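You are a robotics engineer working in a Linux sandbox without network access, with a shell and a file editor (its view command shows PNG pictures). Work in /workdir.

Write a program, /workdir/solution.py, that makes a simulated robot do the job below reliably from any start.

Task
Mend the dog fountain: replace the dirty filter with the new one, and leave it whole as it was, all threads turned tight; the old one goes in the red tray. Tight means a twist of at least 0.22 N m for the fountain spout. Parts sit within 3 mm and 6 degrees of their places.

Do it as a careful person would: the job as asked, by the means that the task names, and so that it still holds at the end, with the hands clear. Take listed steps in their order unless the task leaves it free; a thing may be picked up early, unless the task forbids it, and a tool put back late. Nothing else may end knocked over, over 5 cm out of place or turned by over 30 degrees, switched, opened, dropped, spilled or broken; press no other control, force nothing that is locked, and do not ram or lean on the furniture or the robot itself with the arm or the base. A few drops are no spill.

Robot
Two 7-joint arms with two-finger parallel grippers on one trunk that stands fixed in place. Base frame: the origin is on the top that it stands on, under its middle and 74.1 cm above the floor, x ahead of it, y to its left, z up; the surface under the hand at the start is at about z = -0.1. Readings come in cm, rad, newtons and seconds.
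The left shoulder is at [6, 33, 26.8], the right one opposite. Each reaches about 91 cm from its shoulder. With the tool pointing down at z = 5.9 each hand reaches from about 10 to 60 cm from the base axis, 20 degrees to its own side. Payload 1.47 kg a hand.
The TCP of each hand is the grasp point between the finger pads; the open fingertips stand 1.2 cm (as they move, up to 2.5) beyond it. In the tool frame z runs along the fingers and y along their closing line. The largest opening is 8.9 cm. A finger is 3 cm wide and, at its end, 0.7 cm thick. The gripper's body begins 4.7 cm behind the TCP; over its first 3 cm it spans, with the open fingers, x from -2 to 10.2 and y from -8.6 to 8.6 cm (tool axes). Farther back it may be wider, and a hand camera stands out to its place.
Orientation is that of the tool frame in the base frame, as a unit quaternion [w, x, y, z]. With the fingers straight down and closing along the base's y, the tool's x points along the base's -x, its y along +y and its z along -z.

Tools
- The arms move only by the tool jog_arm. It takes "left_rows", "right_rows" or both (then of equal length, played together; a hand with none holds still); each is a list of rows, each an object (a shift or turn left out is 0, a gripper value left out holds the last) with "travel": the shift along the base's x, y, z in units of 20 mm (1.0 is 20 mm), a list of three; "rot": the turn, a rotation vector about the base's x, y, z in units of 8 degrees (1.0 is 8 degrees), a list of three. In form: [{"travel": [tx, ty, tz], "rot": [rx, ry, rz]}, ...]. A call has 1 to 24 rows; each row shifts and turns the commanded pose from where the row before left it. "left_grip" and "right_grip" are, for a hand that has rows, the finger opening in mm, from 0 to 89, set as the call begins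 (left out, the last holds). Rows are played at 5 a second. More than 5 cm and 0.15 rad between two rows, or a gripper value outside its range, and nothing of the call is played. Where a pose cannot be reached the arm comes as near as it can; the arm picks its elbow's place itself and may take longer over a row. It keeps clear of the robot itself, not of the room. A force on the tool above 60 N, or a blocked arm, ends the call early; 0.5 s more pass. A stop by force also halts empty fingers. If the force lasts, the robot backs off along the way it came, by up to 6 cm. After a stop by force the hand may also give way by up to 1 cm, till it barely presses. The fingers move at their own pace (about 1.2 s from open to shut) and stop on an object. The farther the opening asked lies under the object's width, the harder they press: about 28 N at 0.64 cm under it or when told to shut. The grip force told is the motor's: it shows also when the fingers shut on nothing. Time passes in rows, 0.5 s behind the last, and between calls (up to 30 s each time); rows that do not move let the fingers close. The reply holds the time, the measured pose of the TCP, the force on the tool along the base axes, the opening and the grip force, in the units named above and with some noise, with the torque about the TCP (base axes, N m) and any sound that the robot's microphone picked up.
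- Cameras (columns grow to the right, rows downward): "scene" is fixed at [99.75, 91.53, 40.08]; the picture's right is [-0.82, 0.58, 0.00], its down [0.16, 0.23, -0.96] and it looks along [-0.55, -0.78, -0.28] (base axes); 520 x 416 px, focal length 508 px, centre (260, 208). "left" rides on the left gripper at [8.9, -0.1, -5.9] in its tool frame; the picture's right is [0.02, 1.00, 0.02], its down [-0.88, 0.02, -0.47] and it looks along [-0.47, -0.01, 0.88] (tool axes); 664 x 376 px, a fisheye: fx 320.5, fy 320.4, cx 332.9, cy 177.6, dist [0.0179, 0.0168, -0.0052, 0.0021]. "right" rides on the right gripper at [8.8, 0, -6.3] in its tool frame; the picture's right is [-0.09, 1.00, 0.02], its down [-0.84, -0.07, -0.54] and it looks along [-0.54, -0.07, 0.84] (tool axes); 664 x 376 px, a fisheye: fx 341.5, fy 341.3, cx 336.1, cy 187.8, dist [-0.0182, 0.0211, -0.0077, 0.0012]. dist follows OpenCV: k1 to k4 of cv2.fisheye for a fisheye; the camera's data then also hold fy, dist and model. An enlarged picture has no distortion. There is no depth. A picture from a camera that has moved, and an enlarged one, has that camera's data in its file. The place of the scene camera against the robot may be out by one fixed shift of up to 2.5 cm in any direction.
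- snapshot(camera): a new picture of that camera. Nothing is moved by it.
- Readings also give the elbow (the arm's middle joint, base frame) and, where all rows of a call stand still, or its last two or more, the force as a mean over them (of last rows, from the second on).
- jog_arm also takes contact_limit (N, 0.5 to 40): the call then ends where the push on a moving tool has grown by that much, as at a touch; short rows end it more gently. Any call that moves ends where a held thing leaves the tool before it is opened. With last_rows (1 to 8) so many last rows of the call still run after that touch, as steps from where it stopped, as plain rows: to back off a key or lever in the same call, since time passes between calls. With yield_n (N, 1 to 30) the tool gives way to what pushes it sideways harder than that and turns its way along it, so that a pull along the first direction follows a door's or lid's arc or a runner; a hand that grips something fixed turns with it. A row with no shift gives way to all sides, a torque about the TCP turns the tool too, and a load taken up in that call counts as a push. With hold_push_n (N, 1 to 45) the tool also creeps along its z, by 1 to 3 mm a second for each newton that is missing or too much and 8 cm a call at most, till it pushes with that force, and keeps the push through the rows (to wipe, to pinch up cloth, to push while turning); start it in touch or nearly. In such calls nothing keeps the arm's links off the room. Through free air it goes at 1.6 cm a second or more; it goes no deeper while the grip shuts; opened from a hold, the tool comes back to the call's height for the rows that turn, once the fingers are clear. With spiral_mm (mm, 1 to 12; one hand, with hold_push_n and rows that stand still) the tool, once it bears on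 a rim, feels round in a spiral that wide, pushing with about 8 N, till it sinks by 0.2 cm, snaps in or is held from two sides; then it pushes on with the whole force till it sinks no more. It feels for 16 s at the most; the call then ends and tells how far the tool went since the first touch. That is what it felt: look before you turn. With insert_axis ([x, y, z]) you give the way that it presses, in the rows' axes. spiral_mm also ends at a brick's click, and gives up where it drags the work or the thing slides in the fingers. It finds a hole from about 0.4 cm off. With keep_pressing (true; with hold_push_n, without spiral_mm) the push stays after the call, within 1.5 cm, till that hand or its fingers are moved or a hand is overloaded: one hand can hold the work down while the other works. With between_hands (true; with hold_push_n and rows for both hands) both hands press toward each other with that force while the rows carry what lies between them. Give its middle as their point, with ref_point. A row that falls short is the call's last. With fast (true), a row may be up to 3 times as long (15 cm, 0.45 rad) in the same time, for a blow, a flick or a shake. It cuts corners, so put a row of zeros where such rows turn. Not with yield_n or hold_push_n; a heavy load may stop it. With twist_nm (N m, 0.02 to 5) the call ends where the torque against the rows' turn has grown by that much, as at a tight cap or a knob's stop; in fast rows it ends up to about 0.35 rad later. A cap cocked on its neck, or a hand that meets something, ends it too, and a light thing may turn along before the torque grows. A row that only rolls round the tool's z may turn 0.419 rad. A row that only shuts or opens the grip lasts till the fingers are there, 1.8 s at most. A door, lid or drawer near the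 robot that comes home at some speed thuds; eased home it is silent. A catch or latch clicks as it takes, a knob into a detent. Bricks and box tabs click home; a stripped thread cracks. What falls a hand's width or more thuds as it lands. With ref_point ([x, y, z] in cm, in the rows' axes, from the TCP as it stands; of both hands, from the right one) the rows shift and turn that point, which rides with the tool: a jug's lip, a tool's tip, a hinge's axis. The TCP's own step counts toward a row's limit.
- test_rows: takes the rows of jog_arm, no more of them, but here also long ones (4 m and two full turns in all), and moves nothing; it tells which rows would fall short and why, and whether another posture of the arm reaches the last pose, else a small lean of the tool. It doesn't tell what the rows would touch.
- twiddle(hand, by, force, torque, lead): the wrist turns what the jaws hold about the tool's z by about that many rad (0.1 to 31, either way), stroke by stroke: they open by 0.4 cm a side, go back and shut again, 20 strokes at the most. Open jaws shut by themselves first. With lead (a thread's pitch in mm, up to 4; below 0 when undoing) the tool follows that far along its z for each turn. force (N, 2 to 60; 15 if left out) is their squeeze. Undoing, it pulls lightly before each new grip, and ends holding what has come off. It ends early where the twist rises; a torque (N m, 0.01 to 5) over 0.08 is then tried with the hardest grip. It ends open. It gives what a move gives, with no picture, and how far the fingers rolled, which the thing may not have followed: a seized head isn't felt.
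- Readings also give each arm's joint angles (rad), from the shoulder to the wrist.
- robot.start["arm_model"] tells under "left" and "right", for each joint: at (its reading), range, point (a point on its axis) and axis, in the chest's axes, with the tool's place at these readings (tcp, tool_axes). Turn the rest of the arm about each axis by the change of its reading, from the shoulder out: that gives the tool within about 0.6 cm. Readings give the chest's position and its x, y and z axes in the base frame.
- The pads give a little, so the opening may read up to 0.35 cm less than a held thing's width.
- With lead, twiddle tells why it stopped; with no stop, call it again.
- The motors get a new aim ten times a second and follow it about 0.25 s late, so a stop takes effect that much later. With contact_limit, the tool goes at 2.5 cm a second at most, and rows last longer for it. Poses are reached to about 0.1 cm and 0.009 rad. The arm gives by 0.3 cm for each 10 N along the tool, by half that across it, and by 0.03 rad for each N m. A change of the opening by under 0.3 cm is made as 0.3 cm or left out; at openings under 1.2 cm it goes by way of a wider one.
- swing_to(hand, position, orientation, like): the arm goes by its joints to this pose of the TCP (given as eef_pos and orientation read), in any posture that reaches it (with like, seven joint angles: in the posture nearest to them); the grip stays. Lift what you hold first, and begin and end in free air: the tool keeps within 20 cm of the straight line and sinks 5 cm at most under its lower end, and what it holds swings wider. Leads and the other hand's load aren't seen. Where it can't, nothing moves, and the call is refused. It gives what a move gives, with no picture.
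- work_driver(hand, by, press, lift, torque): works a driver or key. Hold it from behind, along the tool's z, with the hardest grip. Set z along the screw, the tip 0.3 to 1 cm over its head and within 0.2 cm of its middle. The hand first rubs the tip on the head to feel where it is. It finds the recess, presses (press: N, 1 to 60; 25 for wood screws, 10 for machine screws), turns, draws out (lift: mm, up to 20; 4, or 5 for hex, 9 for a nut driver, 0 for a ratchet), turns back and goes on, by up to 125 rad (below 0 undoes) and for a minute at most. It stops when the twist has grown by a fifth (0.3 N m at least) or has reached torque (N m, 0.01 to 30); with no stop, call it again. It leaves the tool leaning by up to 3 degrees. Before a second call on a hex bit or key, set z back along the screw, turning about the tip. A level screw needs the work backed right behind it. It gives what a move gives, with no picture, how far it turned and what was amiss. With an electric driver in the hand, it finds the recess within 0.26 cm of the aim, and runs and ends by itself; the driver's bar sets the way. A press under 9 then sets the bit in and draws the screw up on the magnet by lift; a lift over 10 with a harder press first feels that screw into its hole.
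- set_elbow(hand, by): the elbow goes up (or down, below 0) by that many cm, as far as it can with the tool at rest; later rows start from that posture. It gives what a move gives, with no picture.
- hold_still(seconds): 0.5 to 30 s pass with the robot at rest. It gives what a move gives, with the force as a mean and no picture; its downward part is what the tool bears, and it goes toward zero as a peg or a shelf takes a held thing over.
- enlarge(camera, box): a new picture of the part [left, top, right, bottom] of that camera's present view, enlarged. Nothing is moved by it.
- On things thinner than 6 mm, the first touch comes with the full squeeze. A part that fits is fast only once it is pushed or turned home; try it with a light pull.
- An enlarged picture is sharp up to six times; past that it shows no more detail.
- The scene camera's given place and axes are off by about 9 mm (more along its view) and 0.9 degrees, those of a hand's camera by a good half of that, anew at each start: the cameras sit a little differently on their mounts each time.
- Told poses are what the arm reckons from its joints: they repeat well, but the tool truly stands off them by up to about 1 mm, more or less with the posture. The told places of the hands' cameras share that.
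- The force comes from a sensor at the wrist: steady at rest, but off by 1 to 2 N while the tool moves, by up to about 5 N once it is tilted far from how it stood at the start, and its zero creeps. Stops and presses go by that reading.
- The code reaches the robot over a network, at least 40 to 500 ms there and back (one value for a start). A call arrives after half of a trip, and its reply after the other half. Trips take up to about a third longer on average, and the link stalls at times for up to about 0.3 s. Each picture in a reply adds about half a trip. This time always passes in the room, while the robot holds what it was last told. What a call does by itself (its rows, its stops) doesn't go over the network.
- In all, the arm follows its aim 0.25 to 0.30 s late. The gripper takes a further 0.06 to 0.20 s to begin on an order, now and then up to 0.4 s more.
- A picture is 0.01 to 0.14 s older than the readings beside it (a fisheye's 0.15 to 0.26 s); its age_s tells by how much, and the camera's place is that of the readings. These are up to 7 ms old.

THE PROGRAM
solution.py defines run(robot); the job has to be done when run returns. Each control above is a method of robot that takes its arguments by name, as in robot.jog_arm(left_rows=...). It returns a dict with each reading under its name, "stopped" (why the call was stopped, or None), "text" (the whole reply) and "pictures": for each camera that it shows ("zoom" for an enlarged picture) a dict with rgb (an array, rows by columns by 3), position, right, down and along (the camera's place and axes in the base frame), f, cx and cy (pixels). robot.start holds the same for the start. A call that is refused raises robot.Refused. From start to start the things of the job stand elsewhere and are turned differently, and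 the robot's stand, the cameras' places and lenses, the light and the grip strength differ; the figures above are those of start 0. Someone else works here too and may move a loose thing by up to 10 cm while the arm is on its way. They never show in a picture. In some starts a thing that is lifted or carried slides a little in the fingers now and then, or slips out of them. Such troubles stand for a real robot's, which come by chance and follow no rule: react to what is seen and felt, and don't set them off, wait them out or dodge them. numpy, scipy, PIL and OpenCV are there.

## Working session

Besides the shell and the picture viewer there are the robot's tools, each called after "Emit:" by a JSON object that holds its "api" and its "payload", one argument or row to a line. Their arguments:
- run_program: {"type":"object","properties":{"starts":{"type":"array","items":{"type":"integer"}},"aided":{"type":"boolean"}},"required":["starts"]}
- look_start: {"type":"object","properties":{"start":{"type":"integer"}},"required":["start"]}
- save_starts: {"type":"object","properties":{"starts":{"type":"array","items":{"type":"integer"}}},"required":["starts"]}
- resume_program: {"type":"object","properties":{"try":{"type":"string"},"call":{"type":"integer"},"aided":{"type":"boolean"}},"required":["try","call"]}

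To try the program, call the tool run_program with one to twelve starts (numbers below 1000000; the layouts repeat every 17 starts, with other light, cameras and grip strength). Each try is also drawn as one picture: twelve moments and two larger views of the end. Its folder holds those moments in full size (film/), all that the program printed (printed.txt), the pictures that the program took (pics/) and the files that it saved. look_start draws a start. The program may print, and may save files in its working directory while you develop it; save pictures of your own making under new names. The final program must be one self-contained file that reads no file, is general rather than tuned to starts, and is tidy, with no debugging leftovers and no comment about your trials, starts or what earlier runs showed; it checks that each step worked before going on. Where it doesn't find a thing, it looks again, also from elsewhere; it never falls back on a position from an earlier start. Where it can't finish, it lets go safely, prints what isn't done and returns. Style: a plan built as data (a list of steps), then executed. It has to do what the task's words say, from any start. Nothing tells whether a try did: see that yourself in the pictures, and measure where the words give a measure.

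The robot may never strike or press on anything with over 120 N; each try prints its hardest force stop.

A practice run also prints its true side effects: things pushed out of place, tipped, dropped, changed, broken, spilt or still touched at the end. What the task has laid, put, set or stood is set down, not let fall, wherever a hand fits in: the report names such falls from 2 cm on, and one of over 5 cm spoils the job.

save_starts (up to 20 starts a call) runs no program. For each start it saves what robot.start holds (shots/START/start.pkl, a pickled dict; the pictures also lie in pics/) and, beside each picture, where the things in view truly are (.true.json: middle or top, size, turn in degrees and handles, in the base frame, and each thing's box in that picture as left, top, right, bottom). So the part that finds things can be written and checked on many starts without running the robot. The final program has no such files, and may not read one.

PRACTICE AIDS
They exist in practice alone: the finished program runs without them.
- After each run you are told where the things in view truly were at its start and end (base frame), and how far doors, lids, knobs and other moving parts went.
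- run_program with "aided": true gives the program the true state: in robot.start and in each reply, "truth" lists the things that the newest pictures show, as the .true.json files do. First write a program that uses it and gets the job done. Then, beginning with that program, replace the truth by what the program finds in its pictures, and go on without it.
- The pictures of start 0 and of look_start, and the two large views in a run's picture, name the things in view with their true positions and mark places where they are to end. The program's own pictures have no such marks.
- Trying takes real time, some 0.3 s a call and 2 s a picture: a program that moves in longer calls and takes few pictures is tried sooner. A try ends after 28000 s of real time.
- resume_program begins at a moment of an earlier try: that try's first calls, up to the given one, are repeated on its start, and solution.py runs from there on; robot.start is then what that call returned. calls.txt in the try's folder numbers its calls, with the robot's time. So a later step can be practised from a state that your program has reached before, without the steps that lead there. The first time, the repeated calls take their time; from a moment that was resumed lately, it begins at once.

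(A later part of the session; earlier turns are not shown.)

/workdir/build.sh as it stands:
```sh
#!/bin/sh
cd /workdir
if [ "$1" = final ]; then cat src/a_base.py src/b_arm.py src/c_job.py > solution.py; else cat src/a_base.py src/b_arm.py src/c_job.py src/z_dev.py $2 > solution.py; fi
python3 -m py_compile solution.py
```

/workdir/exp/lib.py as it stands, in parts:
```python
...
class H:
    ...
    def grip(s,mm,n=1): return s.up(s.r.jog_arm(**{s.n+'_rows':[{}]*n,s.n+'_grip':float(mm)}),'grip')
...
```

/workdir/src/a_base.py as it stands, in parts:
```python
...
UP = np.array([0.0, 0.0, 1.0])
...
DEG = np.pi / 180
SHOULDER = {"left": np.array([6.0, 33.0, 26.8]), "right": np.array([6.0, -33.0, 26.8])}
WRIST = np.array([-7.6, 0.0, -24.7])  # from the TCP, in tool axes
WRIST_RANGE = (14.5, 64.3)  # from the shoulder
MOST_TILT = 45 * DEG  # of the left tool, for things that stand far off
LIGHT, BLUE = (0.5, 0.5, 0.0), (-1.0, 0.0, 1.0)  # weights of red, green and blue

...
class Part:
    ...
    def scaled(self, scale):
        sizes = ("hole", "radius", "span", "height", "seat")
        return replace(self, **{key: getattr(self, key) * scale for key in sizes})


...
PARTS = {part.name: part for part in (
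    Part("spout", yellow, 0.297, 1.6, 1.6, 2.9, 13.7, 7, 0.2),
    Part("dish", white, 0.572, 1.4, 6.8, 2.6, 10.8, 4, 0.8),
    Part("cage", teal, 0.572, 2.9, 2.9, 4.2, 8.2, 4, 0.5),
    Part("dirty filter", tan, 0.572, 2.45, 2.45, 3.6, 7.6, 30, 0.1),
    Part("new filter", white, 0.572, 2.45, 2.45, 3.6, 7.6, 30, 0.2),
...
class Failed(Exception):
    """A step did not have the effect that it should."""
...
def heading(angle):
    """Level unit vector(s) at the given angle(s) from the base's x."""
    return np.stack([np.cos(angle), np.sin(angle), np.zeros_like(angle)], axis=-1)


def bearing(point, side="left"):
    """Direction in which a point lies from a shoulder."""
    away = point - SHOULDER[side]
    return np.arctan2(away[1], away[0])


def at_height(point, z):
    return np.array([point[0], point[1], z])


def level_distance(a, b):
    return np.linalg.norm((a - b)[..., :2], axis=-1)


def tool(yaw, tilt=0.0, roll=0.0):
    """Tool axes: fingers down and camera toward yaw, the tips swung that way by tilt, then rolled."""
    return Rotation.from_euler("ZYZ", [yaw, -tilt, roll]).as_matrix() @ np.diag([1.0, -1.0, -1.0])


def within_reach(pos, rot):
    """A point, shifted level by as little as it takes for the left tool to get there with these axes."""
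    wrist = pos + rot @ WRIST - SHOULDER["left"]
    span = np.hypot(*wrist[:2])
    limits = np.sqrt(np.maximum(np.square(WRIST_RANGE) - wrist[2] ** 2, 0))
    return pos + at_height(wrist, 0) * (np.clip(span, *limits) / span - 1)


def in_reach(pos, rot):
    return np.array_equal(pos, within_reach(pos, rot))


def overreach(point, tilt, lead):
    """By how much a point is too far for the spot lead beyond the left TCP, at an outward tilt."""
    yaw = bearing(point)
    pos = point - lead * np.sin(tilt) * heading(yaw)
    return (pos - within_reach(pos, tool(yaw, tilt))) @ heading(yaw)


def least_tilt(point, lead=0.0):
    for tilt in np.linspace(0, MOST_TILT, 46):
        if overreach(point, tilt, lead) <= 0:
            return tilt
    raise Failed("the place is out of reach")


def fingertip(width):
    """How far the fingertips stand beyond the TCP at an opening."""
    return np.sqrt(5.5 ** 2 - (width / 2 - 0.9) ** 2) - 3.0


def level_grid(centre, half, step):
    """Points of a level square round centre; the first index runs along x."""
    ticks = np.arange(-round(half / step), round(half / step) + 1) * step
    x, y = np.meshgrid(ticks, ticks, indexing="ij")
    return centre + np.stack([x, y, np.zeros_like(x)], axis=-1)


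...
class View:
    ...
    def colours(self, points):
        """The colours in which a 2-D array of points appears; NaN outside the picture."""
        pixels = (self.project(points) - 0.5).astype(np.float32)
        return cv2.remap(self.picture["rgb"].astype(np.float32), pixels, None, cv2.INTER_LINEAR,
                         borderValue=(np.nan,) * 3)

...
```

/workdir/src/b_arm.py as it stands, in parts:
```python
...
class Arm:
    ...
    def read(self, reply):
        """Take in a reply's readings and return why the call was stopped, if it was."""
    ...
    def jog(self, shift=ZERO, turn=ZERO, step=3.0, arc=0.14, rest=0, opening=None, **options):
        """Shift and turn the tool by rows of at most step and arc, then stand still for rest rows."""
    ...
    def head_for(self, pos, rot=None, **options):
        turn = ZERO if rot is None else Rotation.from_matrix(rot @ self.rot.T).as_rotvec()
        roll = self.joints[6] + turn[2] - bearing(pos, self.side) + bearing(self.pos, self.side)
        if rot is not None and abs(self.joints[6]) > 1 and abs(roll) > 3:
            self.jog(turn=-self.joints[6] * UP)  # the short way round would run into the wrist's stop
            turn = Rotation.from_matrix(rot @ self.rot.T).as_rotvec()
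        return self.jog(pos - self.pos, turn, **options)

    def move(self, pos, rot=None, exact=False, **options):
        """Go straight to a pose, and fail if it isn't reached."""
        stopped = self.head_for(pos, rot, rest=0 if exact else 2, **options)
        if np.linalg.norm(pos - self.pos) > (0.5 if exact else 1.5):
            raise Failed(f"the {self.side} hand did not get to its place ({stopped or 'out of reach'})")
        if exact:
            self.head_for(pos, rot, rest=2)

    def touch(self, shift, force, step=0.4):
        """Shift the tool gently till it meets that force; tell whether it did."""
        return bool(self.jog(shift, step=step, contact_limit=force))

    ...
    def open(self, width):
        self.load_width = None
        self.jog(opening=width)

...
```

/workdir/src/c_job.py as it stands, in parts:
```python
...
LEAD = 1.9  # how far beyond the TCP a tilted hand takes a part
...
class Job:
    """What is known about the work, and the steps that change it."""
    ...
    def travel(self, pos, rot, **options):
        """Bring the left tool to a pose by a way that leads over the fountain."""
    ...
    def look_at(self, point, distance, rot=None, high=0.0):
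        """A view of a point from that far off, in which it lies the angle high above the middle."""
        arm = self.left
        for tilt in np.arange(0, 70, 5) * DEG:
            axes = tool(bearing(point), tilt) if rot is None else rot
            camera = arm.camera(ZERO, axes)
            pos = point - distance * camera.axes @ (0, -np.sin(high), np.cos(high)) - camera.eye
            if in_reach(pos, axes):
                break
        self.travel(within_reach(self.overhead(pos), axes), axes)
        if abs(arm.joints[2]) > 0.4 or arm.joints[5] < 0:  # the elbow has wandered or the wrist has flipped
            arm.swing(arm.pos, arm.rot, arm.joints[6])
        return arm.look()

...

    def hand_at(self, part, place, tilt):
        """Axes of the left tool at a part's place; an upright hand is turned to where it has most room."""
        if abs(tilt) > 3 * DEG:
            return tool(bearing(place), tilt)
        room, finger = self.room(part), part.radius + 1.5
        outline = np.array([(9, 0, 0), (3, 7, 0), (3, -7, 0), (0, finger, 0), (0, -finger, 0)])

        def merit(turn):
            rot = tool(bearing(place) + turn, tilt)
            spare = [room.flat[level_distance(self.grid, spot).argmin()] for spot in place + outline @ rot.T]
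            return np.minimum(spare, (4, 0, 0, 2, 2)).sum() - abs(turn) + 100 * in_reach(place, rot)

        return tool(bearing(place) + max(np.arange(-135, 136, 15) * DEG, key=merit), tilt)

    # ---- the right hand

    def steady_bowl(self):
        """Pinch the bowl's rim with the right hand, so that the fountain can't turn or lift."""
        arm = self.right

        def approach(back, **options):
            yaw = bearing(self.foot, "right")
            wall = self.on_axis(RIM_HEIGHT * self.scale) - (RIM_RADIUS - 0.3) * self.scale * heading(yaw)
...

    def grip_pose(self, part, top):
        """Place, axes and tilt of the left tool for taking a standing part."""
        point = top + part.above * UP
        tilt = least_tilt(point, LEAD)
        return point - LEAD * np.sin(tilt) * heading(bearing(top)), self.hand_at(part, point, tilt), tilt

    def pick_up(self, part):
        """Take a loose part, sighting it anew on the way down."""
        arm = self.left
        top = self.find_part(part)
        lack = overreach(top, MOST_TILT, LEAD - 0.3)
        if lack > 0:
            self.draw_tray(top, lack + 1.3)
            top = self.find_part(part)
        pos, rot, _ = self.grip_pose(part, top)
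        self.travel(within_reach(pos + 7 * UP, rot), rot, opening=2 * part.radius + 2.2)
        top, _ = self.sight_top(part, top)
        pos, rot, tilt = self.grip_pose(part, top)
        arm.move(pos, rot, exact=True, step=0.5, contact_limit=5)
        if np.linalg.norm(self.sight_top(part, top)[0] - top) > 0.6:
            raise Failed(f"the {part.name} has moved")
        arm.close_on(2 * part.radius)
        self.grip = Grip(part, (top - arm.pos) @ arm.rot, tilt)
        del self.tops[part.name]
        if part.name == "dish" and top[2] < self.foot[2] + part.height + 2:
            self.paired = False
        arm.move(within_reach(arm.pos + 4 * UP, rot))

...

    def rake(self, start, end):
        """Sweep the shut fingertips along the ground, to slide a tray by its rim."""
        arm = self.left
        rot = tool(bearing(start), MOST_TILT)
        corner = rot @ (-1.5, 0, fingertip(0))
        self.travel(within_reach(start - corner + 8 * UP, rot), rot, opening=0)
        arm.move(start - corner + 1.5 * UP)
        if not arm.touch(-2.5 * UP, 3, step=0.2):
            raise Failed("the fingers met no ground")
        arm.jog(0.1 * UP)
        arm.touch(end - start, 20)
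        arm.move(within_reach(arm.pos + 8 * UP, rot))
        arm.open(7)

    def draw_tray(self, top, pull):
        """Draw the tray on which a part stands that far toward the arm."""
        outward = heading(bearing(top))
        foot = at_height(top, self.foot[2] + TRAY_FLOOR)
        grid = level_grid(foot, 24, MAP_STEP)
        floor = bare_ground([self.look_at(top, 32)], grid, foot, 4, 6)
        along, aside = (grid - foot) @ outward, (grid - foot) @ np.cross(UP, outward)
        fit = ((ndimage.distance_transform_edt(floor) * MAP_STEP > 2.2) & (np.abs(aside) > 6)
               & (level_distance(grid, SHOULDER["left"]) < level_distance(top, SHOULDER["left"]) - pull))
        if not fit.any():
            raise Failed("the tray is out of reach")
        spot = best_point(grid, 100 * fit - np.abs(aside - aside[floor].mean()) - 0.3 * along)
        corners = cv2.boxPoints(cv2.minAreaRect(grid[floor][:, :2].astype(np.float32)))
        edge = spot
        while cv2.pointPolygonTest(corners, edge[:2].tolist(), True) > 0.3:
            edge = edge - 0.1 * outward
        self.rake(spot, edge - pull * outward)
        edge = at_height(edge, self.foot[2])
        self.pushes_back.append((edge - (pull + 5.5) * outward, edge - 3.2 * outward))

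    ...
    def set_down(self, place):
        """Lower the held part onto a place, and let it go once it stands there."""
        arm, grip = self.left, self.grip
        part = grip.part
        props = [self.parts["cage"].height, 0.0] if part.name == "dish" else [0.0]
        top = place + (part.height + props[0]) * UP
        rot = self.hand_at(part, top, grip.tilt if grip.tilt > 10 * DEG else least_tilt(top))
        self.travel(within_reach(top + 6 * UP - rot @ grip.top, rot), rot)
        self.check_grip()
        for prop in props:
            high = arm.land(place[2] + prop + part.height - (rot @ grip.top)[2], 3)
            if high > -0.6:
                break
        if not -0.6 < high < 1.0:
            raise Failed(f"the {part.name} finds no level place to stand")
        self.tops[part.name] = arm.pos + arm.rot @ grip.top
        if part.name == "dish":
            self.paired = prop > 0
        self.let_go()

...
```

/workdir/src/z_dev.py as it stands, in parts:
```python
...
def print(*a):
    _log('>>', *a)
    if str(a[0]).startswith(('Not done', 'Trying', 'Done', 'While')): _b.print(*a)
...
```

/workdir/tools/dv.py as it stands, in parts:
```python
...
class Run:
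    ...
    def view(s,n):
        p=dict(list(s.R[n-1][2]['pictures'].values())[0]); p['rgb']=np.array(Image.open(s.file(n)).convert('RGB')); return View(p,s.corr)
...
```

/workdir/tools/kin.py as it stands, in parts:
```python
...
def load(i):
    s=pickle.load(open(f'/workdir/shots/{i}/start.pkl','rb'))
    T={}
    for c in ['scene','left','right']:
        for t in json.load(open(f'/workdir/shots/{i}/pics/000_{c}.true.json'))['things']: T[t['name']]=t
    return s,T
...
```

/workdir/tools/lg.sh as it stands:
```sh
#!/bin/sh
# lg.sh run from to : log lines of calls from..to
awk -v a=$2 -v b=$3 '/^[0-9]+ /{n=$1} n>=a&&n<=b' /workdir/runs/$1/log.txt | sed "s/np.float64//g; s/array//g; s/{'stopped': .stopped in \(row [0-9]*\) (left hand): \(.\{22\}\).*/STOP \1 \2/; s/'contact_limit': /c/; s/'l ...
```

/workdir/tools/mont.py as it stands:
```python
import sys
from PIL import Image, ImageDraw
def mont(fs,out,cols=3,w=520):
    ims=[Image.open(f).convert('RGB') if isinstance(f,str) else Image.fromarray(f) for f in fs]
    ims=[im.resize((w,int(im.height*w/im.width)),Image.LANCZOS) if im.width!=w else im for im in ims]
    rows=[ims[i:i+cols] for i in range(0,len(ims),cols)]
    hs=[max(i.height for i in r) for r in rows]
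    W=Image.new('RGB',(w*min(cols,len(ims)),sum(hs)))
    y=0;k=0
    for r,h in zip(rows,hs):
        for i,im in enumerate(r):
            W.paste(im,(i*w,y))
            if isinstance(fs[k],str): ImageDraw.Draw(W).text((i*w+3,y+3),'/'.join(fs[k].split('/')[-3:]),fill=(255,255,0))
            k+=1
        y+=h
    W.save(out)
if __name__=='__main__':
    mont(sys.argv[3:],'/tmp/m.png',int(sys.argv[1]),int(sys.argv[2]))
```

```bash
cd /workdir && cat > tools/ed.py <<'E'
def sub(f,a,b):
    s=open(f).read(); assert s.count(a)==1,(f,a,s.count(a)); open(f,'w').write(s.replace(a,b))
def between(f,a,b,new):
    s=open(f).read(); assert s.count(a)==1,(f,a,s.count(a)); i=s.index(a); j=s.index(b,i+1); open(f,'w').write(s[:i]+new+s[j:])
A,B,C,Z=['/workdir/src/%s.py'%n for n in ('a_base','b_arm','c_job','z_dev')]
E
python3 - <<'E'
exec(open('/workdir/tools/ed.py').read())
sub(A,'''WRIST = np.array([-7.6, 0.0, -24.7])  # from the TCP, in tool axes
''','''HAND_LENGTH, WRIST_OFFSET = 24.7, 7.6  # from the TCP to the wrist, along and across the tool's z
''')
sub(A,'''MOST_TILT = 45 * DEG  # of the left tool, for things that stand far off
''','''TILTS = np.arange(-25, 46) * DEG  # at which the left tool works on the table
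''')
between(A,'def within_reach','def fingertip','''def overreach(pos, rot):
    """By how much a pose is too far out for the left arm, or too near (below 0)."""
    back = pos - HAND_LENGTH * rot[:, 2] - SHOULDER["left"]
    across = back - (back @ rot[:, 2]) * rot[:, 2]
    wrist = back - WRIST_OFFSET * across / np.linalg.norm(across)
    span = np.hypot(*wrist[:2])
    return span - np.clip(span, *np.sqrt(np.maximum(np.square(WRIST_RANGE) - wrist[2] ** 2, 0)))


def within_reach(pos, rot):
    return pos - overreach(pos, rot) * heading(bearing(pos))


def reaching(point, tilt, lead):
    """The pose of the left tool, tilted outward, whose spot lead beyond the TCP lies right under a point."""
    yaw = bearing(point)
    return point - lead * np.sin(tilt) * heading(yaw), tool(yaw, tilt)


def best_tilt(point, lead, wanted=0.0):
    """The tilt nearest to the wanted one at which a point is reached."""
    for tilt in sorted([wanted, *TILTS], key=lambda tilt: abs(tilt - wanted)):
        if overreach(*reaching(point, tilt, lead)) == 0:
            return tilt
    raise Failed("the place is out of reach")


''')
sub(C,'if in_reach(pos, axes):','if overreach(pos, axes) == 0:')
sub(C,' + 100 * in_reach(place, rot)',' - 20 * abs(overreach(place, rot))')
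between(C,'        tilt = least_tilt(point, LEAD)','\n    def pick_up','''        tilt = best_tilt(point, LEAD)
        return reaching(point, tilt, LEAD)[0], self.hand_at(part, point, tilt), tilt
''')
sub(C,'overreach(top, MOST_TILT, LEAD - 0.3)','overreach(*reaching(top, TILTS[-1], LEAD - 0.3))')
between(C,'    def rake','    def draw_tray','''    def rake(self, start, end):
        """Sweep the rear corner of the shut fingertips along the ground, to slide a tray by its rim."""
        arm = self.left

        def pose(point):
            yaw = bearing(point)
            axes = tool(yaw, best_tilt(point + 1.5 * heading(yaw) + 2.5 * UP, fingertip(0)))
            return point - axes @ (-1.5, 0, fingertip(0)), axes

        pos, rot = pose(start)
        self.travel(within_reach(pos + 8 * UP, rot), rot, opening=0)
        arm.move(within_reach(pos + 1.5 * UP, rot))
        if not arm.touch(pos - UP - arm.pos, 3, step=0.2):
            raise Failed("the fingers met no ground")
        arm.jog(0.15 * UP)
        pos, rot = pose(end + (arm.pos[2] - pos[2]) * UP)
        arm.head_for(pos, rot, step=0.4, contact_limit=20)
        arm.move(within_reach(arm.pos + 8 * UP, rot))
        arm.open(7)

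''')
sub(C,'grip.tilt if grip.tilt > 10 * DEG else least_tilt(top))','best_tilt(top, LEAD, grip.tilt))')
E
grep -n "in_reach\|least_tilt\|MOST_TILT" src/*.py | grep -v within_reach; cat > /tmp/t1.py <<'E'
exec(open('/workdir/tools/dv.py').read())
for r in (10,14,16,18.3,20,22,24,60,66,70,75,80,85,87):
    p=at_height(SHOULDER['left']+r*heading(-0.3),3.5)
    try: t=best_tilt(p,LEAD)
    except Failed: t=np.nan
    print(r,round(np.degrees(t)) if t==t else None,round(overreach(*reaching(p,TILTS[-1],1.6)),2),[round(float(overreach(*reaching(p+h*UP,t,LEAD))),2) for h in (1.5,4,8)])
# model check against J4
X=[]
for d in glob.glob('/workdir/runs/026*'):
    for n,k,r in pickle.load(open(d+'/rec.pkl','rb')):
        if 'left_eef_pos' in r:
            pos=np.array(r['left_eef_pos']); rot=Rotation.from_quat(np.roll(r['left_orientation'],-1)).as_matrix()
            back = pos - HAND_LENGTH * rot[:, 2] - SHOULDER["left"]; across = back - (back @ rot[:, 2]) * rot[:, 2]
            w = np.linalg.norm(back - WRIST_OFFSET * across / np.linalg.norm(across))
            X.append((r['left_joint angles'][3],w,r['left_joint angles'][4]))
X=np.array(X)
for a in (0.3,0.5,1,2,2.5,2.9,3.0,3.1):
    m=(X[:,0]>=a)&(X[:,0]<a+0.07)
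    if m.any(): print(a,m.sum(),X[m,1].min().round(1),X[m,1].max().round(1))
E
python3 /tmp/t1.py
```

```text
10 -25 -11.27 [0.0, 0.0, 0.0]
14 -17 -13.72 [0.0, 0.0, 0.0]
16 -13 -11.72 [0.0, 0.0, 0.0]
18.3 -8 -9.42 [0.0, 0.0, 0.0]
20 -5 -7.72 [0.0, 0.0, 0.0]
22 -1 -5.72 [0.0, 0.0, 0.0]
24 0 -3.72 [0.0, 0.0, 0.0]
60 0 0.0 [0.0, 0.0, 0.0]
66 0 0.0 [0.0, 0.0, 0.0]
70 0 0.0 [0.0, 0.0, 0.0]
75 7 0.0 [0.0, 0.06, 0.45]
80 19 0.0 [0.0, 0.0, 0.1]
85 34 0.0 [0.0, 0.0, 0.0]
87 43 0.0 [0.0, 0.0, 0.0]
1 18 61.3 62.0
2 428 42.9 45.4
2.5 93 30.5 32.5
2.9 33 19.0 21.0
3.0 40 16.0 18.1
3.1 54 12.6 13.2
```

```bash
cd /workdir && python3 - <<'E'
exec(open('/workdir/tools/ed.py').read())
between(C,'    def hand_at','    # ---- the right hand','''    def hand_at(self, part, place, tilt):
        """Axes of the left tool at a part's place; a nearly upright hand is rolled to where it has most room."""
        if not -10 * DEG < tilt < 3 * DEG or (self.grip and abs(self.grip.tilt) > 3 * DEG):
            return tool(bearing(place), tilt)
        room, finger = self.room(part), part.radius + 1.5
        outline = np.array([(9, 0, 0), (3, 7, 0), (3, -7, 0), (0, finger, 0), (0, -finger, 0)])

        def merit(roll):
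            spots = place + outline @ tool(bearing(place), tilt, roll).T
            spare = [room.flat[level_distance(self.grid, spot).argmin()] for spot in spots]
            return np.minimum(spare, (4, 0, 0, 2, 2)).sum() - abs(roll)

        return tool(bearing(place), tilt, max(np.arange(-135, 136, 15) * DEG, key=merit))

''')
between(C,'    def grip_pose','    def pick_up','''    def grip_pose(self, part, top):
        """The pose of the left tool for taking a standing part."""
        point = top + part.above * UP
        tilt = best_tilt(point, LEAD)
        return reaching(point, tilt, LEAD * (tilt > 0))[0], self.hand_at(part, point, tilt)

''')
sub(C,'pos, rot, _ = self.grip_pose','pos, rot = self.grip_pose')
sub(C,'pos, rot, tilt = self.grip_pose','pos, rot = self.grip_pose')
sub(C,'(top - arm.pos) @ arm.rot, tilt)','(top - arm.pos) @ arm.rot, np.arcsin(rot[2, 0]))')
sub(C,'reaching(point, tilt, LEAD * (tilt > 0))','reaching(point, tilt, LEAD)')
sub(A,'return point - lead * np.sin(tilt) * heading(yaw), tool','return point - lead * max(np.sin(tilt), 0) * heading(yaw), tool')
E
./build.sh; cat > /tmp/t1.py <<'E'
exec(open('/workdir/tools/dv.py').read())
ims=[]
for s in (105,109,104,108):
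    R=Run('026_start%d'%s); St=pickle.load(open(R.d+'/states.pkl','rb'))
    st=pickle.loads([x for x in St if x[1]=='discard'][0][3])
    j=Job.__new__(Job); vars(j).update(st); j.grid=level_grid(st['gc'],50,0.4); j.parts={n:q.scaled(j.scale) for n,q in PARTS.items()}; j.grip=None
    p=j.parts['dirty filter']; top=at_height(j.red_tray,3.7); t=best_tilt(top,LEAD); rot=j.hand_at(p,top,t)
    print(s,top,np.degrees(t),np.degrees(np.arctan2(rot[1,0],rot[0,0])-bearing(top)))
    n0=[x[0] for x in St if x[1]=='survey'][0]; sh=[n for n in R.shots if n>n0][:4]
    g=level_grid(np.array([20,15,0.]),28,0.125); im=np.nan_to_num(R.view(sh[2]).colours(g)).astype(np.uint8)
    o=np.array([(-2,-8.6,0),(10.2,-8.6,0),(10.2,8.6,0),(-2,8.6,0)])@rot.T+top
    cv2.polylines(im,[((o-g[0,0])[:,1::-1]/0.125).astype(np.int32)],True,(0,255,0),1)
    ims.append(im[::-1,::-1])
Image.fromarray(np.hstack(ims)).resize((1400,350)).save('/tmp/a.png')
E
python3 /tmp/t1.py
```

```text
105 [10.59 13.43  3.7 ] -5.0 45.109221547992476
109 [17.52 18.22  3.7 ] -8.0 -30.243221078808137
104 [17.86  9.19  3.7 ] 0.0 -14.999999999999996
108 [14.16 11.04  3.7 ] 0.0 59.99999999999999
```

View /tmp/a.png

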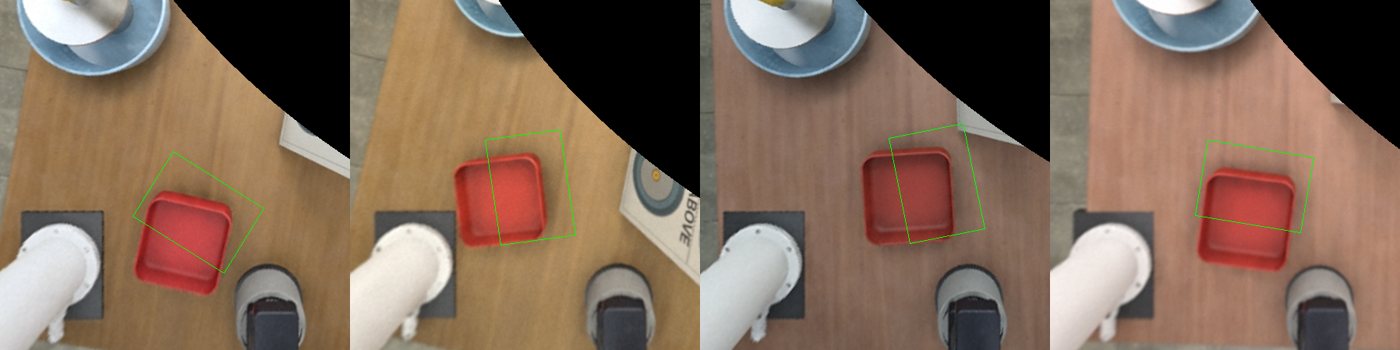

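```bash
cd /workdir
./build.sh
```

```text
(no output)
```

Emit:
{"api": "run_program", "payload": {
  "starts": [116,117,118,119,120,121,122,125,126,128,130,132]
}}

```text
start 116: the program ran to its end; ended at 606 s after 320 calls; force stops 0; side effects: none; picture: runs/027_start116/film.png
truly, at the start (base frame, cm): fountain bowl middle [42.2, 23.9, 5.0], turned 173.0 degrees; new filter middle [73.8, 26.7, 1.1], turned 76.0 degrees; filter cage middle [42.2, 23.9, 4.8], turned 173.0 degrees; drinking dish middle [42.2, 23.9, 7.9], turned 173.0 degrees; fountain spout middle [42.2, 23.9, 10.6], turned -40.0 degrees; dirty filter middle [42.2, 23.9, 4.5], turned 173.0 degrees; fountain scrap top [10.6, 16.4, -0.6], turned -150.0 degrees; dog fountain leaflet middle [47.7, -1.8, 12.3], turned -171.0 degrees; yellow t-shirt middle [58.2, -23.1, 2.2], its own corners (two of the hem, then the upper outer ends) [[56.4, -15.4, -0.8], [58.5, -22.3, -0.8], [49.4, -29.6, -0.9], [64.8, -16.4, -0.9]], the middle of its top edge [57.5, -31.7, -0.5], 20% lying open
truly, at the end (base frame, cm): fountain bowl middle [42.9, 23.8, 5.0], turned 172.0 degrees; new filter middle [42.9, 23.8, 4.5], turned -160.0 degrees; filter cage middle [43.0, 23.7, 4.7], turned 171.0 degrees; drinking dish middle [43.0, 23.7, 7.9], turned 172.0 degrees; fountain spout middle [42.9, 23.8, 10.5], turned 94.0 degrees; dirty filter middle [10.4, 17.1, 1.1], turned 42.0 degrees; dog fountain leaflet middle [47.7, -1.8, 12.3], turned -171.0 degrees
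Done: the new filter is in, the spout is tight and the old filter is in the red tray.

start 117: the program ran to its end; ended at 599 s after 325 calls; force stops 0; side effects: none; picture: runs/027_start117/film.png
truly, at the start (base frame, cm): fountain bowl middle [49.4, 14.5, 5.3], turned 165.0 degrees; new filter middle [83.4, 7.5, 1.2], turned 147.0 degrees; filter cage middle [49.4, 14.5, 5.0], turned 165.0 degrees; drinking dish middle [49.4, 14.5, 8.3], turned 165.0 degrees; fountain spout middle [49.4, 14.5, 11.0], turned -97.0 degrees; dirty filter middle [49.4, 14.5, 4.7], turned 165.0 degrees; fountain scrap top [17.2, 8.9, -0.5], turned -129.0 degrees; dog fountain leaflet middle [48.8, -13.9, 12.3], turned -178.0 degrees; red tray middle [17.2, 8.9, 0.9], turned -129.0 degrees
truly, at the end (base frame, cm): fountain bowl middle [48.1, 14.2, 5.3], turned 171.0 degrees; new filter middle [48.2, 14.2, 4.7], turned 60.0 degrees; filter cage middle [48.2, 14.1, 5.0], turned 169.0 degrees; drinking dish middle [48.2, 14.1, 8.3], turned 169.0 degrees; fountain spout middle [48.1, 14.2, 10.9], turned 57.0 degrees; dirty filter middle [17.1, 9.0, 1.2], turned 70.0 degrees; fountain scrap top [17.2, 8.9, -0.5], turned -129.0 degrees; dog fountain leaflet middle [48.8, -13.9, 12.3], turned -178.0 degrees
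Trying to fit the new filter: the new filter is no longer where it was
Done: the new filter is in, the spout is tight and the old filter is in the red tray.

start 118: the program ran to its end; ended at 354 s after 162 calls; force stops 0; side effects: fountain cage is still touched; picture: runs/027_start118/film.png
truly, at the start (base frame, cm): fountain bowl middle [52.1, 27.0, 6.3], turned 152.0 degrees; new filter middle [83.6, 12.5, 2.1], turned 77.0 degrees; filter cage middle [52.1, 27.0, 6.0], turned 152.0 degrees; drinking dish middle [52.1, 27.0, 9.4], turned 152.0 degrees; fountain spout middle [52.1, 27.0, 12.3], turned 31.0 degrees; dirty filter middle [52.1, 27.0, 5.7], turned 152.0 degrees; fountain scrap top [16.3, 15.4, 0.3], turned -166.0 degrees; dog fountain leaflet middle [52.0, -2.9, 13.1], turned -179.0 degrees; yellow t-shirt middle [59.1, -27.2, 3.1], its own corners (two of the hem, then the upper outer ends) [[58.0, -19.3, 0.0], [59.4, -26.5, 0.0], [49.6, -32.8, 0.0], [66.3, -21.2, 0.0]], the middle of its top edge [57.4, -35.7, 0.4], 20% lying open; red tray middle [16.3, 15.4, 1.7], turned -166.0 degrees
truly, at the end (base frame, cm): fountain bowl middle [51.7, 27.1, 6.3], turned 154.0 degrees; new filter middle [83.6, 12.5, 2.1], turned 77.0 degrees; filter cage middle [46.9, 22.6, 37.0], turned 150.0 degrees; drinking dish middle [30.9, 29.5, 1.2], turned 112.0 degrees; fountain spout middle [34.1, 14.5, 1.3], turned -99.0 degrees; dirty filter middle [51.7, 27.1, 5.7], turned 154.0 degrees; fountain scrap top [16.3, 15.4, 0.3], turned -166.0 degrees; dog fountain leaflet middle [52.0, -2.9, 13.1], turned -179.0 degrees
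Trying to take the cage off: the cage finds no level place to stand
Trying to take the cage off: the cage finds no level place to stand
Trying to take the cage off: the cage finds no level place to stand
Trying to take the cage off: the cage finds no level place to stand
Trying to take the cage off: the cage finds no level place to stand
While letting go: the cage finds no level place to stand
Not done: take the cage off; put the dirty filter in the red tray; fit the new filter; fit the cage; fit the dish; fit the spout; screw the spout tight; push the parts tray back if it was drawn; take the hands away

start 119: the program ran to its end; ended at 590 s after 364 calls; force stops 0; side effects: none; picture: runs/027_start119/film.png
truly, at the start (base frame, cm): fountain bowl middle [57.9, 28.3, 5.9], turned -166.0 degrees; new filter middle [83.3, 19.3, 2.0], turned -120.0 degrees; filter cage middle [57.9, 28.3, 5.7], turned -166.0 degrees; drinking dish middle [57.9, 28.3, 8.9], turned -166.0 degrees; fountain spout middle [57.9, 28.3, 11.7], turned -113.0 degrees; fountain scrap top [17.2, 13.4, 0.3], turned -168.0 degrees; dog fountain leaflet middle [54.2, 1.8, 13.2], turned -171.0 degrees; yellow t-shirt middle [61.4, -24.2, 3.1], its own corners (two of the hem, then the upper outer ends) [[60.5, -16.3, 0.1], [61.8, -23.5, 0.1], [51.9, -29.7, 0.0], [68.8, -18.3, 0.0]], the middle of its top edge [59.7, -32.7, 0.4], 20% lying open; red tray middle [17.2, 13.4, 1.6], turned -168.0 degrees
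truly, at the end (base frame, cm): fountain bowl middle [57.8, 28.2, 5.9], turned -164.0 degrees; filter cage middle [57.8, 28.1, 5.7], turned -164.0 degrees; drinking dish middle [57.8, 28.1, 8.9], turned -164.0 degrees; fountain spout middle [23.9, 21.3, 1.4], turned 49.0 degrees; dirty filter middle [17.3, 13.5, 2.0], turned 71.0 degrees; fountain scrap top [17.2, 13.3, 0.3], turned -168.0 degrees; dog fountain leaflet middle [55.3, -3.1, 13.2], turned 179.0 degrees
Trying to fit the spout: the part slipped out of the fingers
Trying to fit the spout: the spout is no longer where it was
Trying to fit the spout: the spout is nowhere to be seen
Trying to fit the spout: the spout is nowhere to be seen
Trying to fit the spout: the spout is nowhere to be seen
Not done: fit the spout; screw the spout tight; push the parts tray back if it was drawn; take the hands away

start 120: the program ran to its end; ended at 744 s after 414 calls; force stops 0; side effects: none; picture: runs/027_start120/film.png
truly, at the start (base frame, cm): fountain bowl middle [43.9, 20.5, 6.4], turned 149.0 degrees; new filter middle [72.4, -5.5, 1.9], turned 113.0 degrees; filter cage middle [43.9, 20.5, 6.1], turned 149.0 degrees; drinking dish middle [43.9, 20.5, 9.7], turned 149.0 degrees; fountain spout middle [43.9, 20.5, 12.9], turned 81.0 degrees; dirty filter middle [43.9, 20.5, 5.8], turned 149.0 degrees; fountain scrap top [9.2, 13.8, -0.1], turned -176.0 degrees; dog fountain leaflet middle [33.3, -10.0, 12.8], turned 169.0 degrees
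truly, at the end (base frame, cm): fountain bowl middle [43.6, 20.8, 6.4], turned 154.0 degrees; new filter middle [43.6, 20.8, 5.8], turned 105.0 degrees; filter cage middle [43.5, 20.8, 6.1], turned 151.0 degrees; drinking dish middle [43.6, 20.8, 9.7], turned 151.0 degrees; fountain spout middle [43.6, 20.8, 12.7], turned 46.0 degrees; dirty filter middle [9.3, 14.0, 1.9], turned 15.0 degrees; fountain scrap top [9.2, 13.8, -0.1], turned -176.0 degrees; dog fountain leaflet middle [33.3, -10.0, 12.8], turned 169.0 degrees; yellow t-shirt middle [41.3, -33.8, 2.7], its own corners (two of the hem, then the upper outer ends) [[42.5, -25.9, -0.3], [41.8, -33.2, -0.3], [30.7, -36.5, -0.4], [50.0, -30.0, -0.4]], the middle of its top edge [37.4, -41.5, 0.0], 20% lying open
Trying to fit the new filter: the left hand did not get to its place (out of reach)
Done: the new filter is in, the spout is tight and the old filter is in the red tray.

start 121: the program ran to its end; ended at 616 s after 330 calls; force stops 0; side effects: none; picture: runs/027_start121/film.png
truly, at the start (base frame, cm): fountain bowl middle [45.6, 24.5, 5.9], turned -167.0 degrees; new filter middle [81.6, 3.1, 1.9], turned 139.0 degrees; filter cage middle [45.6, 24.5, 5.6], turned -167.0 degrees; drinking dish middle [45.6, 24.5, 8.9], turned -167.0 degrees; fountain spout middle [45.6, 24.5, 11.5], turned -167.0 degrees; dirty filter middle [45.6, 24.5, 5.3], turned -167.0 degrees; fountain scrap top [17.7, 9.3, 0.2], turned -177.0 degrees; dog fountain leaflet middle [48.5, -7.3, 13.0], turned -178.0 degrees; yellow t-shirt middle [56.2, -31.4, 3.0], its own corners (two of the hem, then the upper outer ends) [[55.5, -23.5, -0.1], [56.5, -30.7, -0.1], [46.5, -36.6, -0.1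], [63.7, -25.7, -0.1]], the middle of its top edge [54.2, -39.8, 0.3], 20% lying open; red tray middle [17.7, 9.3, 1.6], turned -177.0 degrees
truly, at the end (base frame, cm): fountain bowl middle [45.6, 24.2, 5.9], turned -169.0 degrees; new filter middle [45.6, 24.2, 5.3], turned 102.0 degrees; filter cage middle [45.6, 24.2, 5.6], turned -169.0 degrees; drinking dish middle [45.6, 24.2, 8.9], turned -169.0 degrees; fountain spout middle [45.6, 24.2, 11.5], turned 150.0 degrees; dirty filter middle [17.7, 9.3, 1.9], turned 56.0 degrees; fountain scrap top [17.7, 9.3, 0.2], turned -177.0 degrees; dog fountain leaflet middle [48.5, -7.3, 13.0], turned -178.0 degrees
Done: the new filter is in, the spout is tight and the old filter is in the red tray.

start 122: the program ran to its end; ended at 642 s after 337 calls; force stops 0; side effects: none; picture: runs/027_start122/film.png
truly, at the start (base frame, cm): fountain bowl middle [45.9, 24.9, 5.9], turned 132.0 degrees; new filter middle [78.1, -2.7, 1.8], turned -19.0 degrees; filter cage middle [45.9, 24.9, 5.6], turned 132.0 degrees; drinking dish middle [45.9, 24.9, 8.9], turned 132.0 degrees; fountain spout middle [45.9, 24.9, 11.7], turned 6.0 degrees; dirty filter middle [45.9, 24.9, 5.3], turned 132.0 degrees; fountain scrap top [10.3, 13.0, 0.0], turned 167.0 degrees; dog fountain leaflet middle [43.6, -15.2, 12.9], turned 169.0 degrees
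truly, at the end (base frame, cm): fountain bowl middle [45.7, 24.4, 5.9], turned 134.0 degrees; new filter middle [45.7, 24.4, 5.3], turned -47.0 degrees; filter cage middle [45.8, 24.3, 5.6], turned 134.0 degrees; drinking dish middle [45.8, 24.3, 8.9], turned 134.0 degrees; fountain spout middle [45.7, 24.4, 11.6], turned 34.0 degrees; dirty filter middle [10.6, 12.9, 1.8], turned -30.0 degrees; fountain scrap top [10.3, 13.0, 0.0], turned 167.0 degrees; dog fountain leaflet middle [43.6, -15.2, 12.9], turned 169.0 degrees
Done: the new filter is in, the spout is tight and the old filter is in the red tray.

start 125: the program ran to its end; ended at 749 s after 399 calls; force stops 0; side effects: none; picture: runs/027_start125/film.png
truly, at the start (base frame, cm): fountain bowl middle [49.9, 18.2, 6.8], turned 130.0 degrees; new filter middle [86.8, 1.9, 2.2], turned 102.0 degrees; filter cage middle [49.9, 18.2, 6.4], turned 130.0 degrees; drinking dish middle [49.9, 18.2, 10.1], turned 130.0 degrees; fountain spout middle [49.9, 18.2, 13.0], turned 130.0 degrees; dirty filter middle [49.9, 18.2, 6.1], turned 130.0 degrees; fountain scrap top [14.1, 11.0, 0.4], turned 172.0 degrees; dog fountain leaflet middle [52.0, -12.7, 13.2], turned 177.0 degrees; red tray middle [14.1, 11.0, 1.8], turned 172.0 degrees
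truly, at the end (base frame, cm): fountain bowl middle [50.2, 17.4, 6.8], turned 126.0 degrees; new filter middle [50.2, 17.4, 6.1], turned 22.0 degrees; filter cage middle [50.2, 17.4, 6.4], turned 123.0 degrees; drinking dish middle [50.2, 17.4, 10.0], turned 120.0 degrees; fountain spout middle [50.2, 17.4, 13.0], turned 100.0 degrees; dirty filter middle [14.2, 10.8, 2.3], turned -10.0 degrees; fountain scrap top [14.1, 11.0, 0.4], turned 172.0 degrees; dog fountain leaflet middle [52.0, -12.7, 13.2], turned 177.0 degrees
Done: the new filter is in, the spout is tight and the old filter is in the red tray.

start 126: the program ran to its end; ended at 579 s after 323 calls; force stops 0; side effects: none; picture: runs/027_start126/film.png
truly, at the start (base frame, cm): fountain bowl middle [51.1, 14.8, 5.6], turned 137.0 degrees; new filter middle [78.1, 2.8, 1.7], turned -60.0 degrees; filter cage middle [51.1, 14.8, 5.3], turned 137.0 degrees; drinking dish middle [51.1, 14.8, 8.5], turned 137.0 degrees; fountain spout middle [51.1, 14.8, 11.2], turned 64.0 degrees; dirty filter middle [51.1, 14.8, 5.0], turned 137.0 degrees; fountain scrap top [16.8, 18.2, 0.0], turned -174.0 degrees; dog fountain leaflet middle [32.9, -13.8, 12.9], turned 168.0 degrees; yellow t-shirt middle [44.1, -38.8, 2.8], its own corners (two of the hem, then the upper outer ends) [[45.5, -31.0, -0.2], [44.7, -38.2, -0.2], [33.4, -41.3, -0.3], [52.9, -35.3, -0.3]], the middle of its top edge [40.0, -46.5, 0.1], 20% lying open
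truly, at the end (base frame, cm): fountain bowl middle [50.7, 14.7, 5.6], turned 138.0 degrees; new filter middle [50.7, 14.7, 5.0], turned -89.0 degrees; filter cage middle [50.7, 14.6, 5.3], turned 138.0 degrees; drinking dish middle [50.7, 14.6, 8.5], turned 138.0 degrees; fountain spout middle [50.7, 14.7, 11.0], turned 81.0 degrees; dirty filter middle [16.8, 18.5, 1.7], turned 79.0 degrees; fountain scrap top [16.8, 18.2, 0.0], turned -174.0 degrees; dog fountain leaflet middle [32.9, -13.8, 12.9], turned 168.0 degrees
Done: the new filter is in, the spout is tight and the old filter is in the red tray.

start 128: the program ran to its end; ended at 735 s after 391 calls; force stops 0; side effects: none; picture: runs/027_start128/film.png
truly, at the start (base frame, cm): fountain bowl middle [49.3, 14.9, 6.9], turned 146.0 degrees; new filter middle [85.0, -1.6, 2.3], turned 176.0 degrees; filter cage middle [49.3, 14.9, 6.6], turned 146.0 degrees; drinking dish middle [49.3, 14.9, 10.2], turned 146.0 degrees; fountain spout middle [49.3, 14.9, 13.3], turned -113.0 degrees; dirty filter middle [49.3, 14.9, 6.2], turned 146.0 degrees; fountain scrap top [17.0, 7.6, 0.3], turned 170.0 degrees; dog fountain leaflet middle [49.0, -18.8, 13.2], turned 166.0 degrees; red tray middle [17.0, 7.6, 1.7], turned 170.0 degrees
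truly, at the end (base frame, cm): fountain bowl middle [48.7, 15.0, 6.9], turned 148.0 degrees; new filter middle [48.7, 15.0, 6.2], turned 99.0 degrees; filter cage middle [48.6, 15.1, 6.5], turned 150.0 degrees; drinking dish middle [48.7, 15.1, 10.2], turned 149.0 degrees; fountain spout middle [48.7, 15.0, 13.2], turned 91.0 degrees; dirty filter middle [16.9, 7.6, 2.3], turned 80.0 degrees; fountain scrap top [17.0, 7.6, 0.3], turned 170.0 degrees; dog fountain leaflet middle [49.0, -18.8, 13.2], turned 166.0 degrees
Done: the new filter is in, the spout is tight and the old filter is in the red tray.

start 130: the program ran to its end; ended at 547 s after 316 calls; force stops 0; side effects: none; picture: runs/027_start130/film.png
truly, at the start (base frame, cm): fountain bowl middle [48.8, 27.8, 6.0], turned -173.0 degrees; new filter middle [77.4, 28.4, 1.9], turned 72.0 degrees; filter cage middle [48.8, 27.8, 5.7], turned -173.0 degrees; drinking dish middle [48.8, 27.8, 8.9], turned -173.0 degrees; fountain spout middle [48.8, 27.8, 11.6], turned -81.0 degrees; dirty filter middle [48.8, 27.8, 5.4], turned -173.0 degrees; fountain scrap top [17.5, 12.4, 0.3], turned -164.0 degrees; dog fountain leaflet middle [52.4, -0.7, 13.1], turned -167.0 degrees; yellow t-shirt middle [64.3, -22.7, 3.0], its own corners (two of the hem, then the upper outer ends) [[62.3, -15.0, 0.0], [64.5, -21.9, 0.0], [55.6, -29.5, -0.1], [70.7, -15.8, -0.1]], the middle of its top edge [63.7, -31.4, 0.3], 20% lying open
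truly, at the end (base frame, cm): fountain bowl middle [48.7, 27.8, 6.0], turned -174.0 degrees; new filter middle [48.7, 27.8, 5.4], turned 67.0 degrees; filter cage middle [48.7, 27.8, 5.7], turned -175.0 degrees; drinking dish middle [48.7, 27.8, 8.9], turned -175.0 degrees; fountain spout middle [48.7, 27.8, 11.6], turned 155.0 degrees; dirty filter middle [17.5, 12.3, 2.0], turned 72.0 degrees; fountain scrap top [17.5, 12.4, 0.3], turned -164.0 degrees; dog fountain leaflet middle [52.4, -0.7, 13.1], turned -167.0 degrees
Done: the new filter is in, the spout is tight and the old filter is in the red tray.

start 132: the program ran to its end; ended at 600 s after 340 calls; force stops 0; side effects: none; picture: runs/027_start132/film.png
truly, at the start (base frame, cm): fountain bowl middle [53.5, 14.8, 5.8], turned 173.0 degrees; new filter middle [86.9, -4.5, 1.8], turned 41.0 degrees; filter cage middle [53.5, 14.8, 5.5], turned 173.0 degrees; drinking dish middle [53.5, 14.8, 8.7], turned 173.0 degrees; fountain spout middle [53.5, 14.8, 11.3], turned -102.0 degrees; dirty filter middle [53.5, 14.8, 5.2], turned 173.0 degrees; fountain scrap top [19.8, 13.8, 0.2], turned 151.0 degrees; dog fountain leaflet middle [52.8, -12.4, 13.0], turned 173.0 degrees; red tray middle [19.8, 13.8, 1.5], turned 151.0 degrees
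truly, at the end (base frame, cm): fountain bowl middle [54.1, 13.6, 5.8], turned 167.0 degrees; new filter middle [54.1, 13.6, 5.2], turned -34.0 degrees; filter cage middle [54.1, 13.5, 5.5], turned 169.0 degrees; drinking dish middle [54.1, 13.5, 8.7], turned 169.0 degrees; fountain spout middle [54.1, 13.6, 11.3], turned 50.0 degrees; dirty filter middle [20.1, 13.6, 1.8], turned 85.0 degrees; fountain scrap top [19.9, 13.8, 0.2], turned 151.0 degrees; dog fountain leaflet middle [52.8, -12.4, 13.0], turned 173.0 degrees
Done: the new filter is in, the spout is tight and the old filter is in the red tray.
```

```bash
cd /workdir; cat > tools/around.sh <<'E'
#!/bin/sh
# around.sh run before after [k]: log round the k-th "Trying"
n=$(awk -v k=${4:-1} '/^[0-9]+ /{n=$1} />> Try/{c++; if(c==k){print n; exit}}' /workdir/runs/$1/log.txt); /workdir/tools/lg.sh $1 $((n-$2)) $((n+$3)) $5 | cut -c1-140
E
chmod +x tools/around.sh; grep ">> berths" runs/027_start118/log.txt; tools/around.sh 027_start118 16 9; echo; tools/around.sh 027_start120 5 3 1 q
```

```text
>> berths {'dish': array([30.88, 29.36, -0.  ]), 'spout': array([34.08, 14.56, -0.  ]), 'cage': array([65.28, 14.56, -0.  ])} {'new filter': array([83.98, 12.38,  4.01])} [16.54 15.72  2.5 ]
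105 202.6 jog l {'hold_push_n': 3 'insert_axis': [0 0 -1]} [30.92 29.48 4.03] F [-0.7 0.4 3.3] w 2.74 
    == let_go
106 204.0 jog l {g43.4} [30.88 29.47 3.99] F [-0.1 0.0 0.4] w 4.37 
107 205.7 jog l  [30.85 29.43 10.93] F [-0.2 -0.1 0.2] w 4.37 
== lay_aside cage
  == take cage
    == lift_off cage
      == find_bowl
108 207.7 jog l  [30.85 29.44 22.09] F [-0.1 0.0 0.3] w 4.37 
109 210.4 jog l  [53.1 28.18 27.74] F [-0.2 -0.2 0.3] w 4.37 
110 snapshot {'camera': 'left'}
   foot [51.72 27.11 -0.  ] scale 1.004 corr 
      == reach_round cage
111 212.7 jog l {g72.21} [51.75 27.11 16.35] F [-0.3 -0.1 0.5] w 7.18 
112 216.6 jog l {c4} [51.77 27.13 8.67] F [-0.3 -0.3 0.6] w 7.18 
113 217.9 jog l  [51.67 27.09 8.78] F [-0.4 -0.1 0.4] w 7.18 
114 220.2 jog l {g0.0} [51.67 27.08 8.8] F [-0.3 -0.2 0.6] w 5.85 
115 225.0 jog l {c6} [51.68 27.02 18.6] F [-0.5 -0.2 0.1] w 5.85 
    == free_bowl
  == set_down
116 226.7 jog l  [51.7 27.08 22.11] F [-0.4 -0.4 0.2] w 5.85 
117 229.2 jog l  [65.16 14.51 22.02] F [-0.2 -0.2 0.4] w 5.85 
118 231.2 jog l  [65.24 14.6 10.82] F [-0.4 -0.3 0.5] w 5.81 
    == check_grip
119 enlarge {'camera': 'left'}
>> grip [ 0.04 -0.02  0.55] 0.0
120 235.0 jog l {c3} [65.3 14.62 5.32] F [-0.5 -0.4 0.6] w 5.81 
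121 238.1 jog l {c3} [65.24 14.58 4.12] F [-1.1 -0.1 2.6] w 5.81 
>> Trying to take the cage off: the cage finds no level place to stand
== recover
122 243.7 jog l {c8} [65.25 14.6 16.05] F [-0.5 -0.4 0.1] w 5.81 
123 246.8 jog l {c8} [65.24 14.62 22.01] F [-0.5 -0.3 0.1] w 5.81 
  == free_bowl
== lay_aside cage
  == take cage
  == set_down
124 249.3 jog l  [68.43 30.88 22.08] F [-0.4 -0.5 0.4] w 5.81 
125 251.3 jog l  [68.48 30.98 10.73] F [-0.4 -0.3 0.4] w 5.81 
    == check_grip
126 enlarge {'camera': 'left'}
>> grip [ 0.04 -0.02  0.55] 0.0
127 255.1 jog l {c3} [68.47 30.95 5.47] F [-0.5 -0.2 0.6] w 5.81 
128 258.7 jog l {c3} [68.5 30.94 4.13] F [-0.1 -0.3 0.8] w 5.81 STOP row 13 the force on the tool 
129 260.0 jog l {'hold_push_n': 3 'insert_axis': [0 0 -1]} [68.51 30.94 4.13] F [-0.5 -0.1 2.5] w 5.81 
>> Trying to take the cage off: the cage finds no level place to stand
== recover
130 265.6 jog l {c8} [68.46 30.93 16.01] F [-0.5 -0.3 0.4] w 5.81 

199 364.7 jog l {c30} [43.35 20.65 8.64] F [-0.8 -0.8 2.7] w 5.2 q [ 0.2 -0.1  0.1  2.7  0.2  0.4 -0.6] 
200 366.6 jog l {c8} [43.33 20.64 8.51] F [0.0 -0.7 1.1] w 5.2 q [ 0.2 -0.1  0.1  2.7  0.2  0.4 -0.6] STOP row 6 the force on the tool 
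201 367.8 jog l {'hold_push_n': 8 'insert_axis': [0 0 -1]} [43.38 20.64 8.51] F [-2.9 -1.5 7.7] w 5.2 q [ 0.2 -0.1  0.1  2.7  0.2  0.4 -0.6]
202 370.4 jog l {c30} [43.79 20.59 8.51] F [-12.9 1.6 33.8] w 5.2 q [ 0.2 -0.1  0.1  2.7  0.2  0.4 -0.6] 
    == let_go
203 372.5 jog l {g68.0} [43.71 20.64 8.51] F [0.3 -0.2 0.0] w 6.8 q [ 0.2 -0.1  0.1  2.7  0.2  0.4 -0.6] 
204 374.1 jog l  [43.35 20.75 13.94] F [0.4 -0.1 0.0] w 6.8 q [ 0.2 -0.2  0.1  2.6  0.2  0.6 -0.5] 
>> Trying to fit the new filter: the left hand did not get to its place (out of reach)
== recover
205 375.4 jog l {g80.0} [43.35 20.75 13.93] F [0.4 -0.2 0.0] w 7.99 q [ 0.2 -0.2  0.1  2.6  0.2  0.6 -0.5] 
206 379.8 jog l {c8} [43.33 20.7 23.25] F [-0.3 0.0 -0.3] w 7.99 q [ 0.2 -0.4  0.1  2.5  0.1  0.9 -0.5] 
  == free_bowl
  == feel_top new filter
    == find_bowl
207 381.7 jog l  [47.47 21.64 29.38] F [0.1 -0.3 0.0] w 7.99 q [ 0.1 -0.2  0.1  2.   0.   1.3 -0.1] 
```

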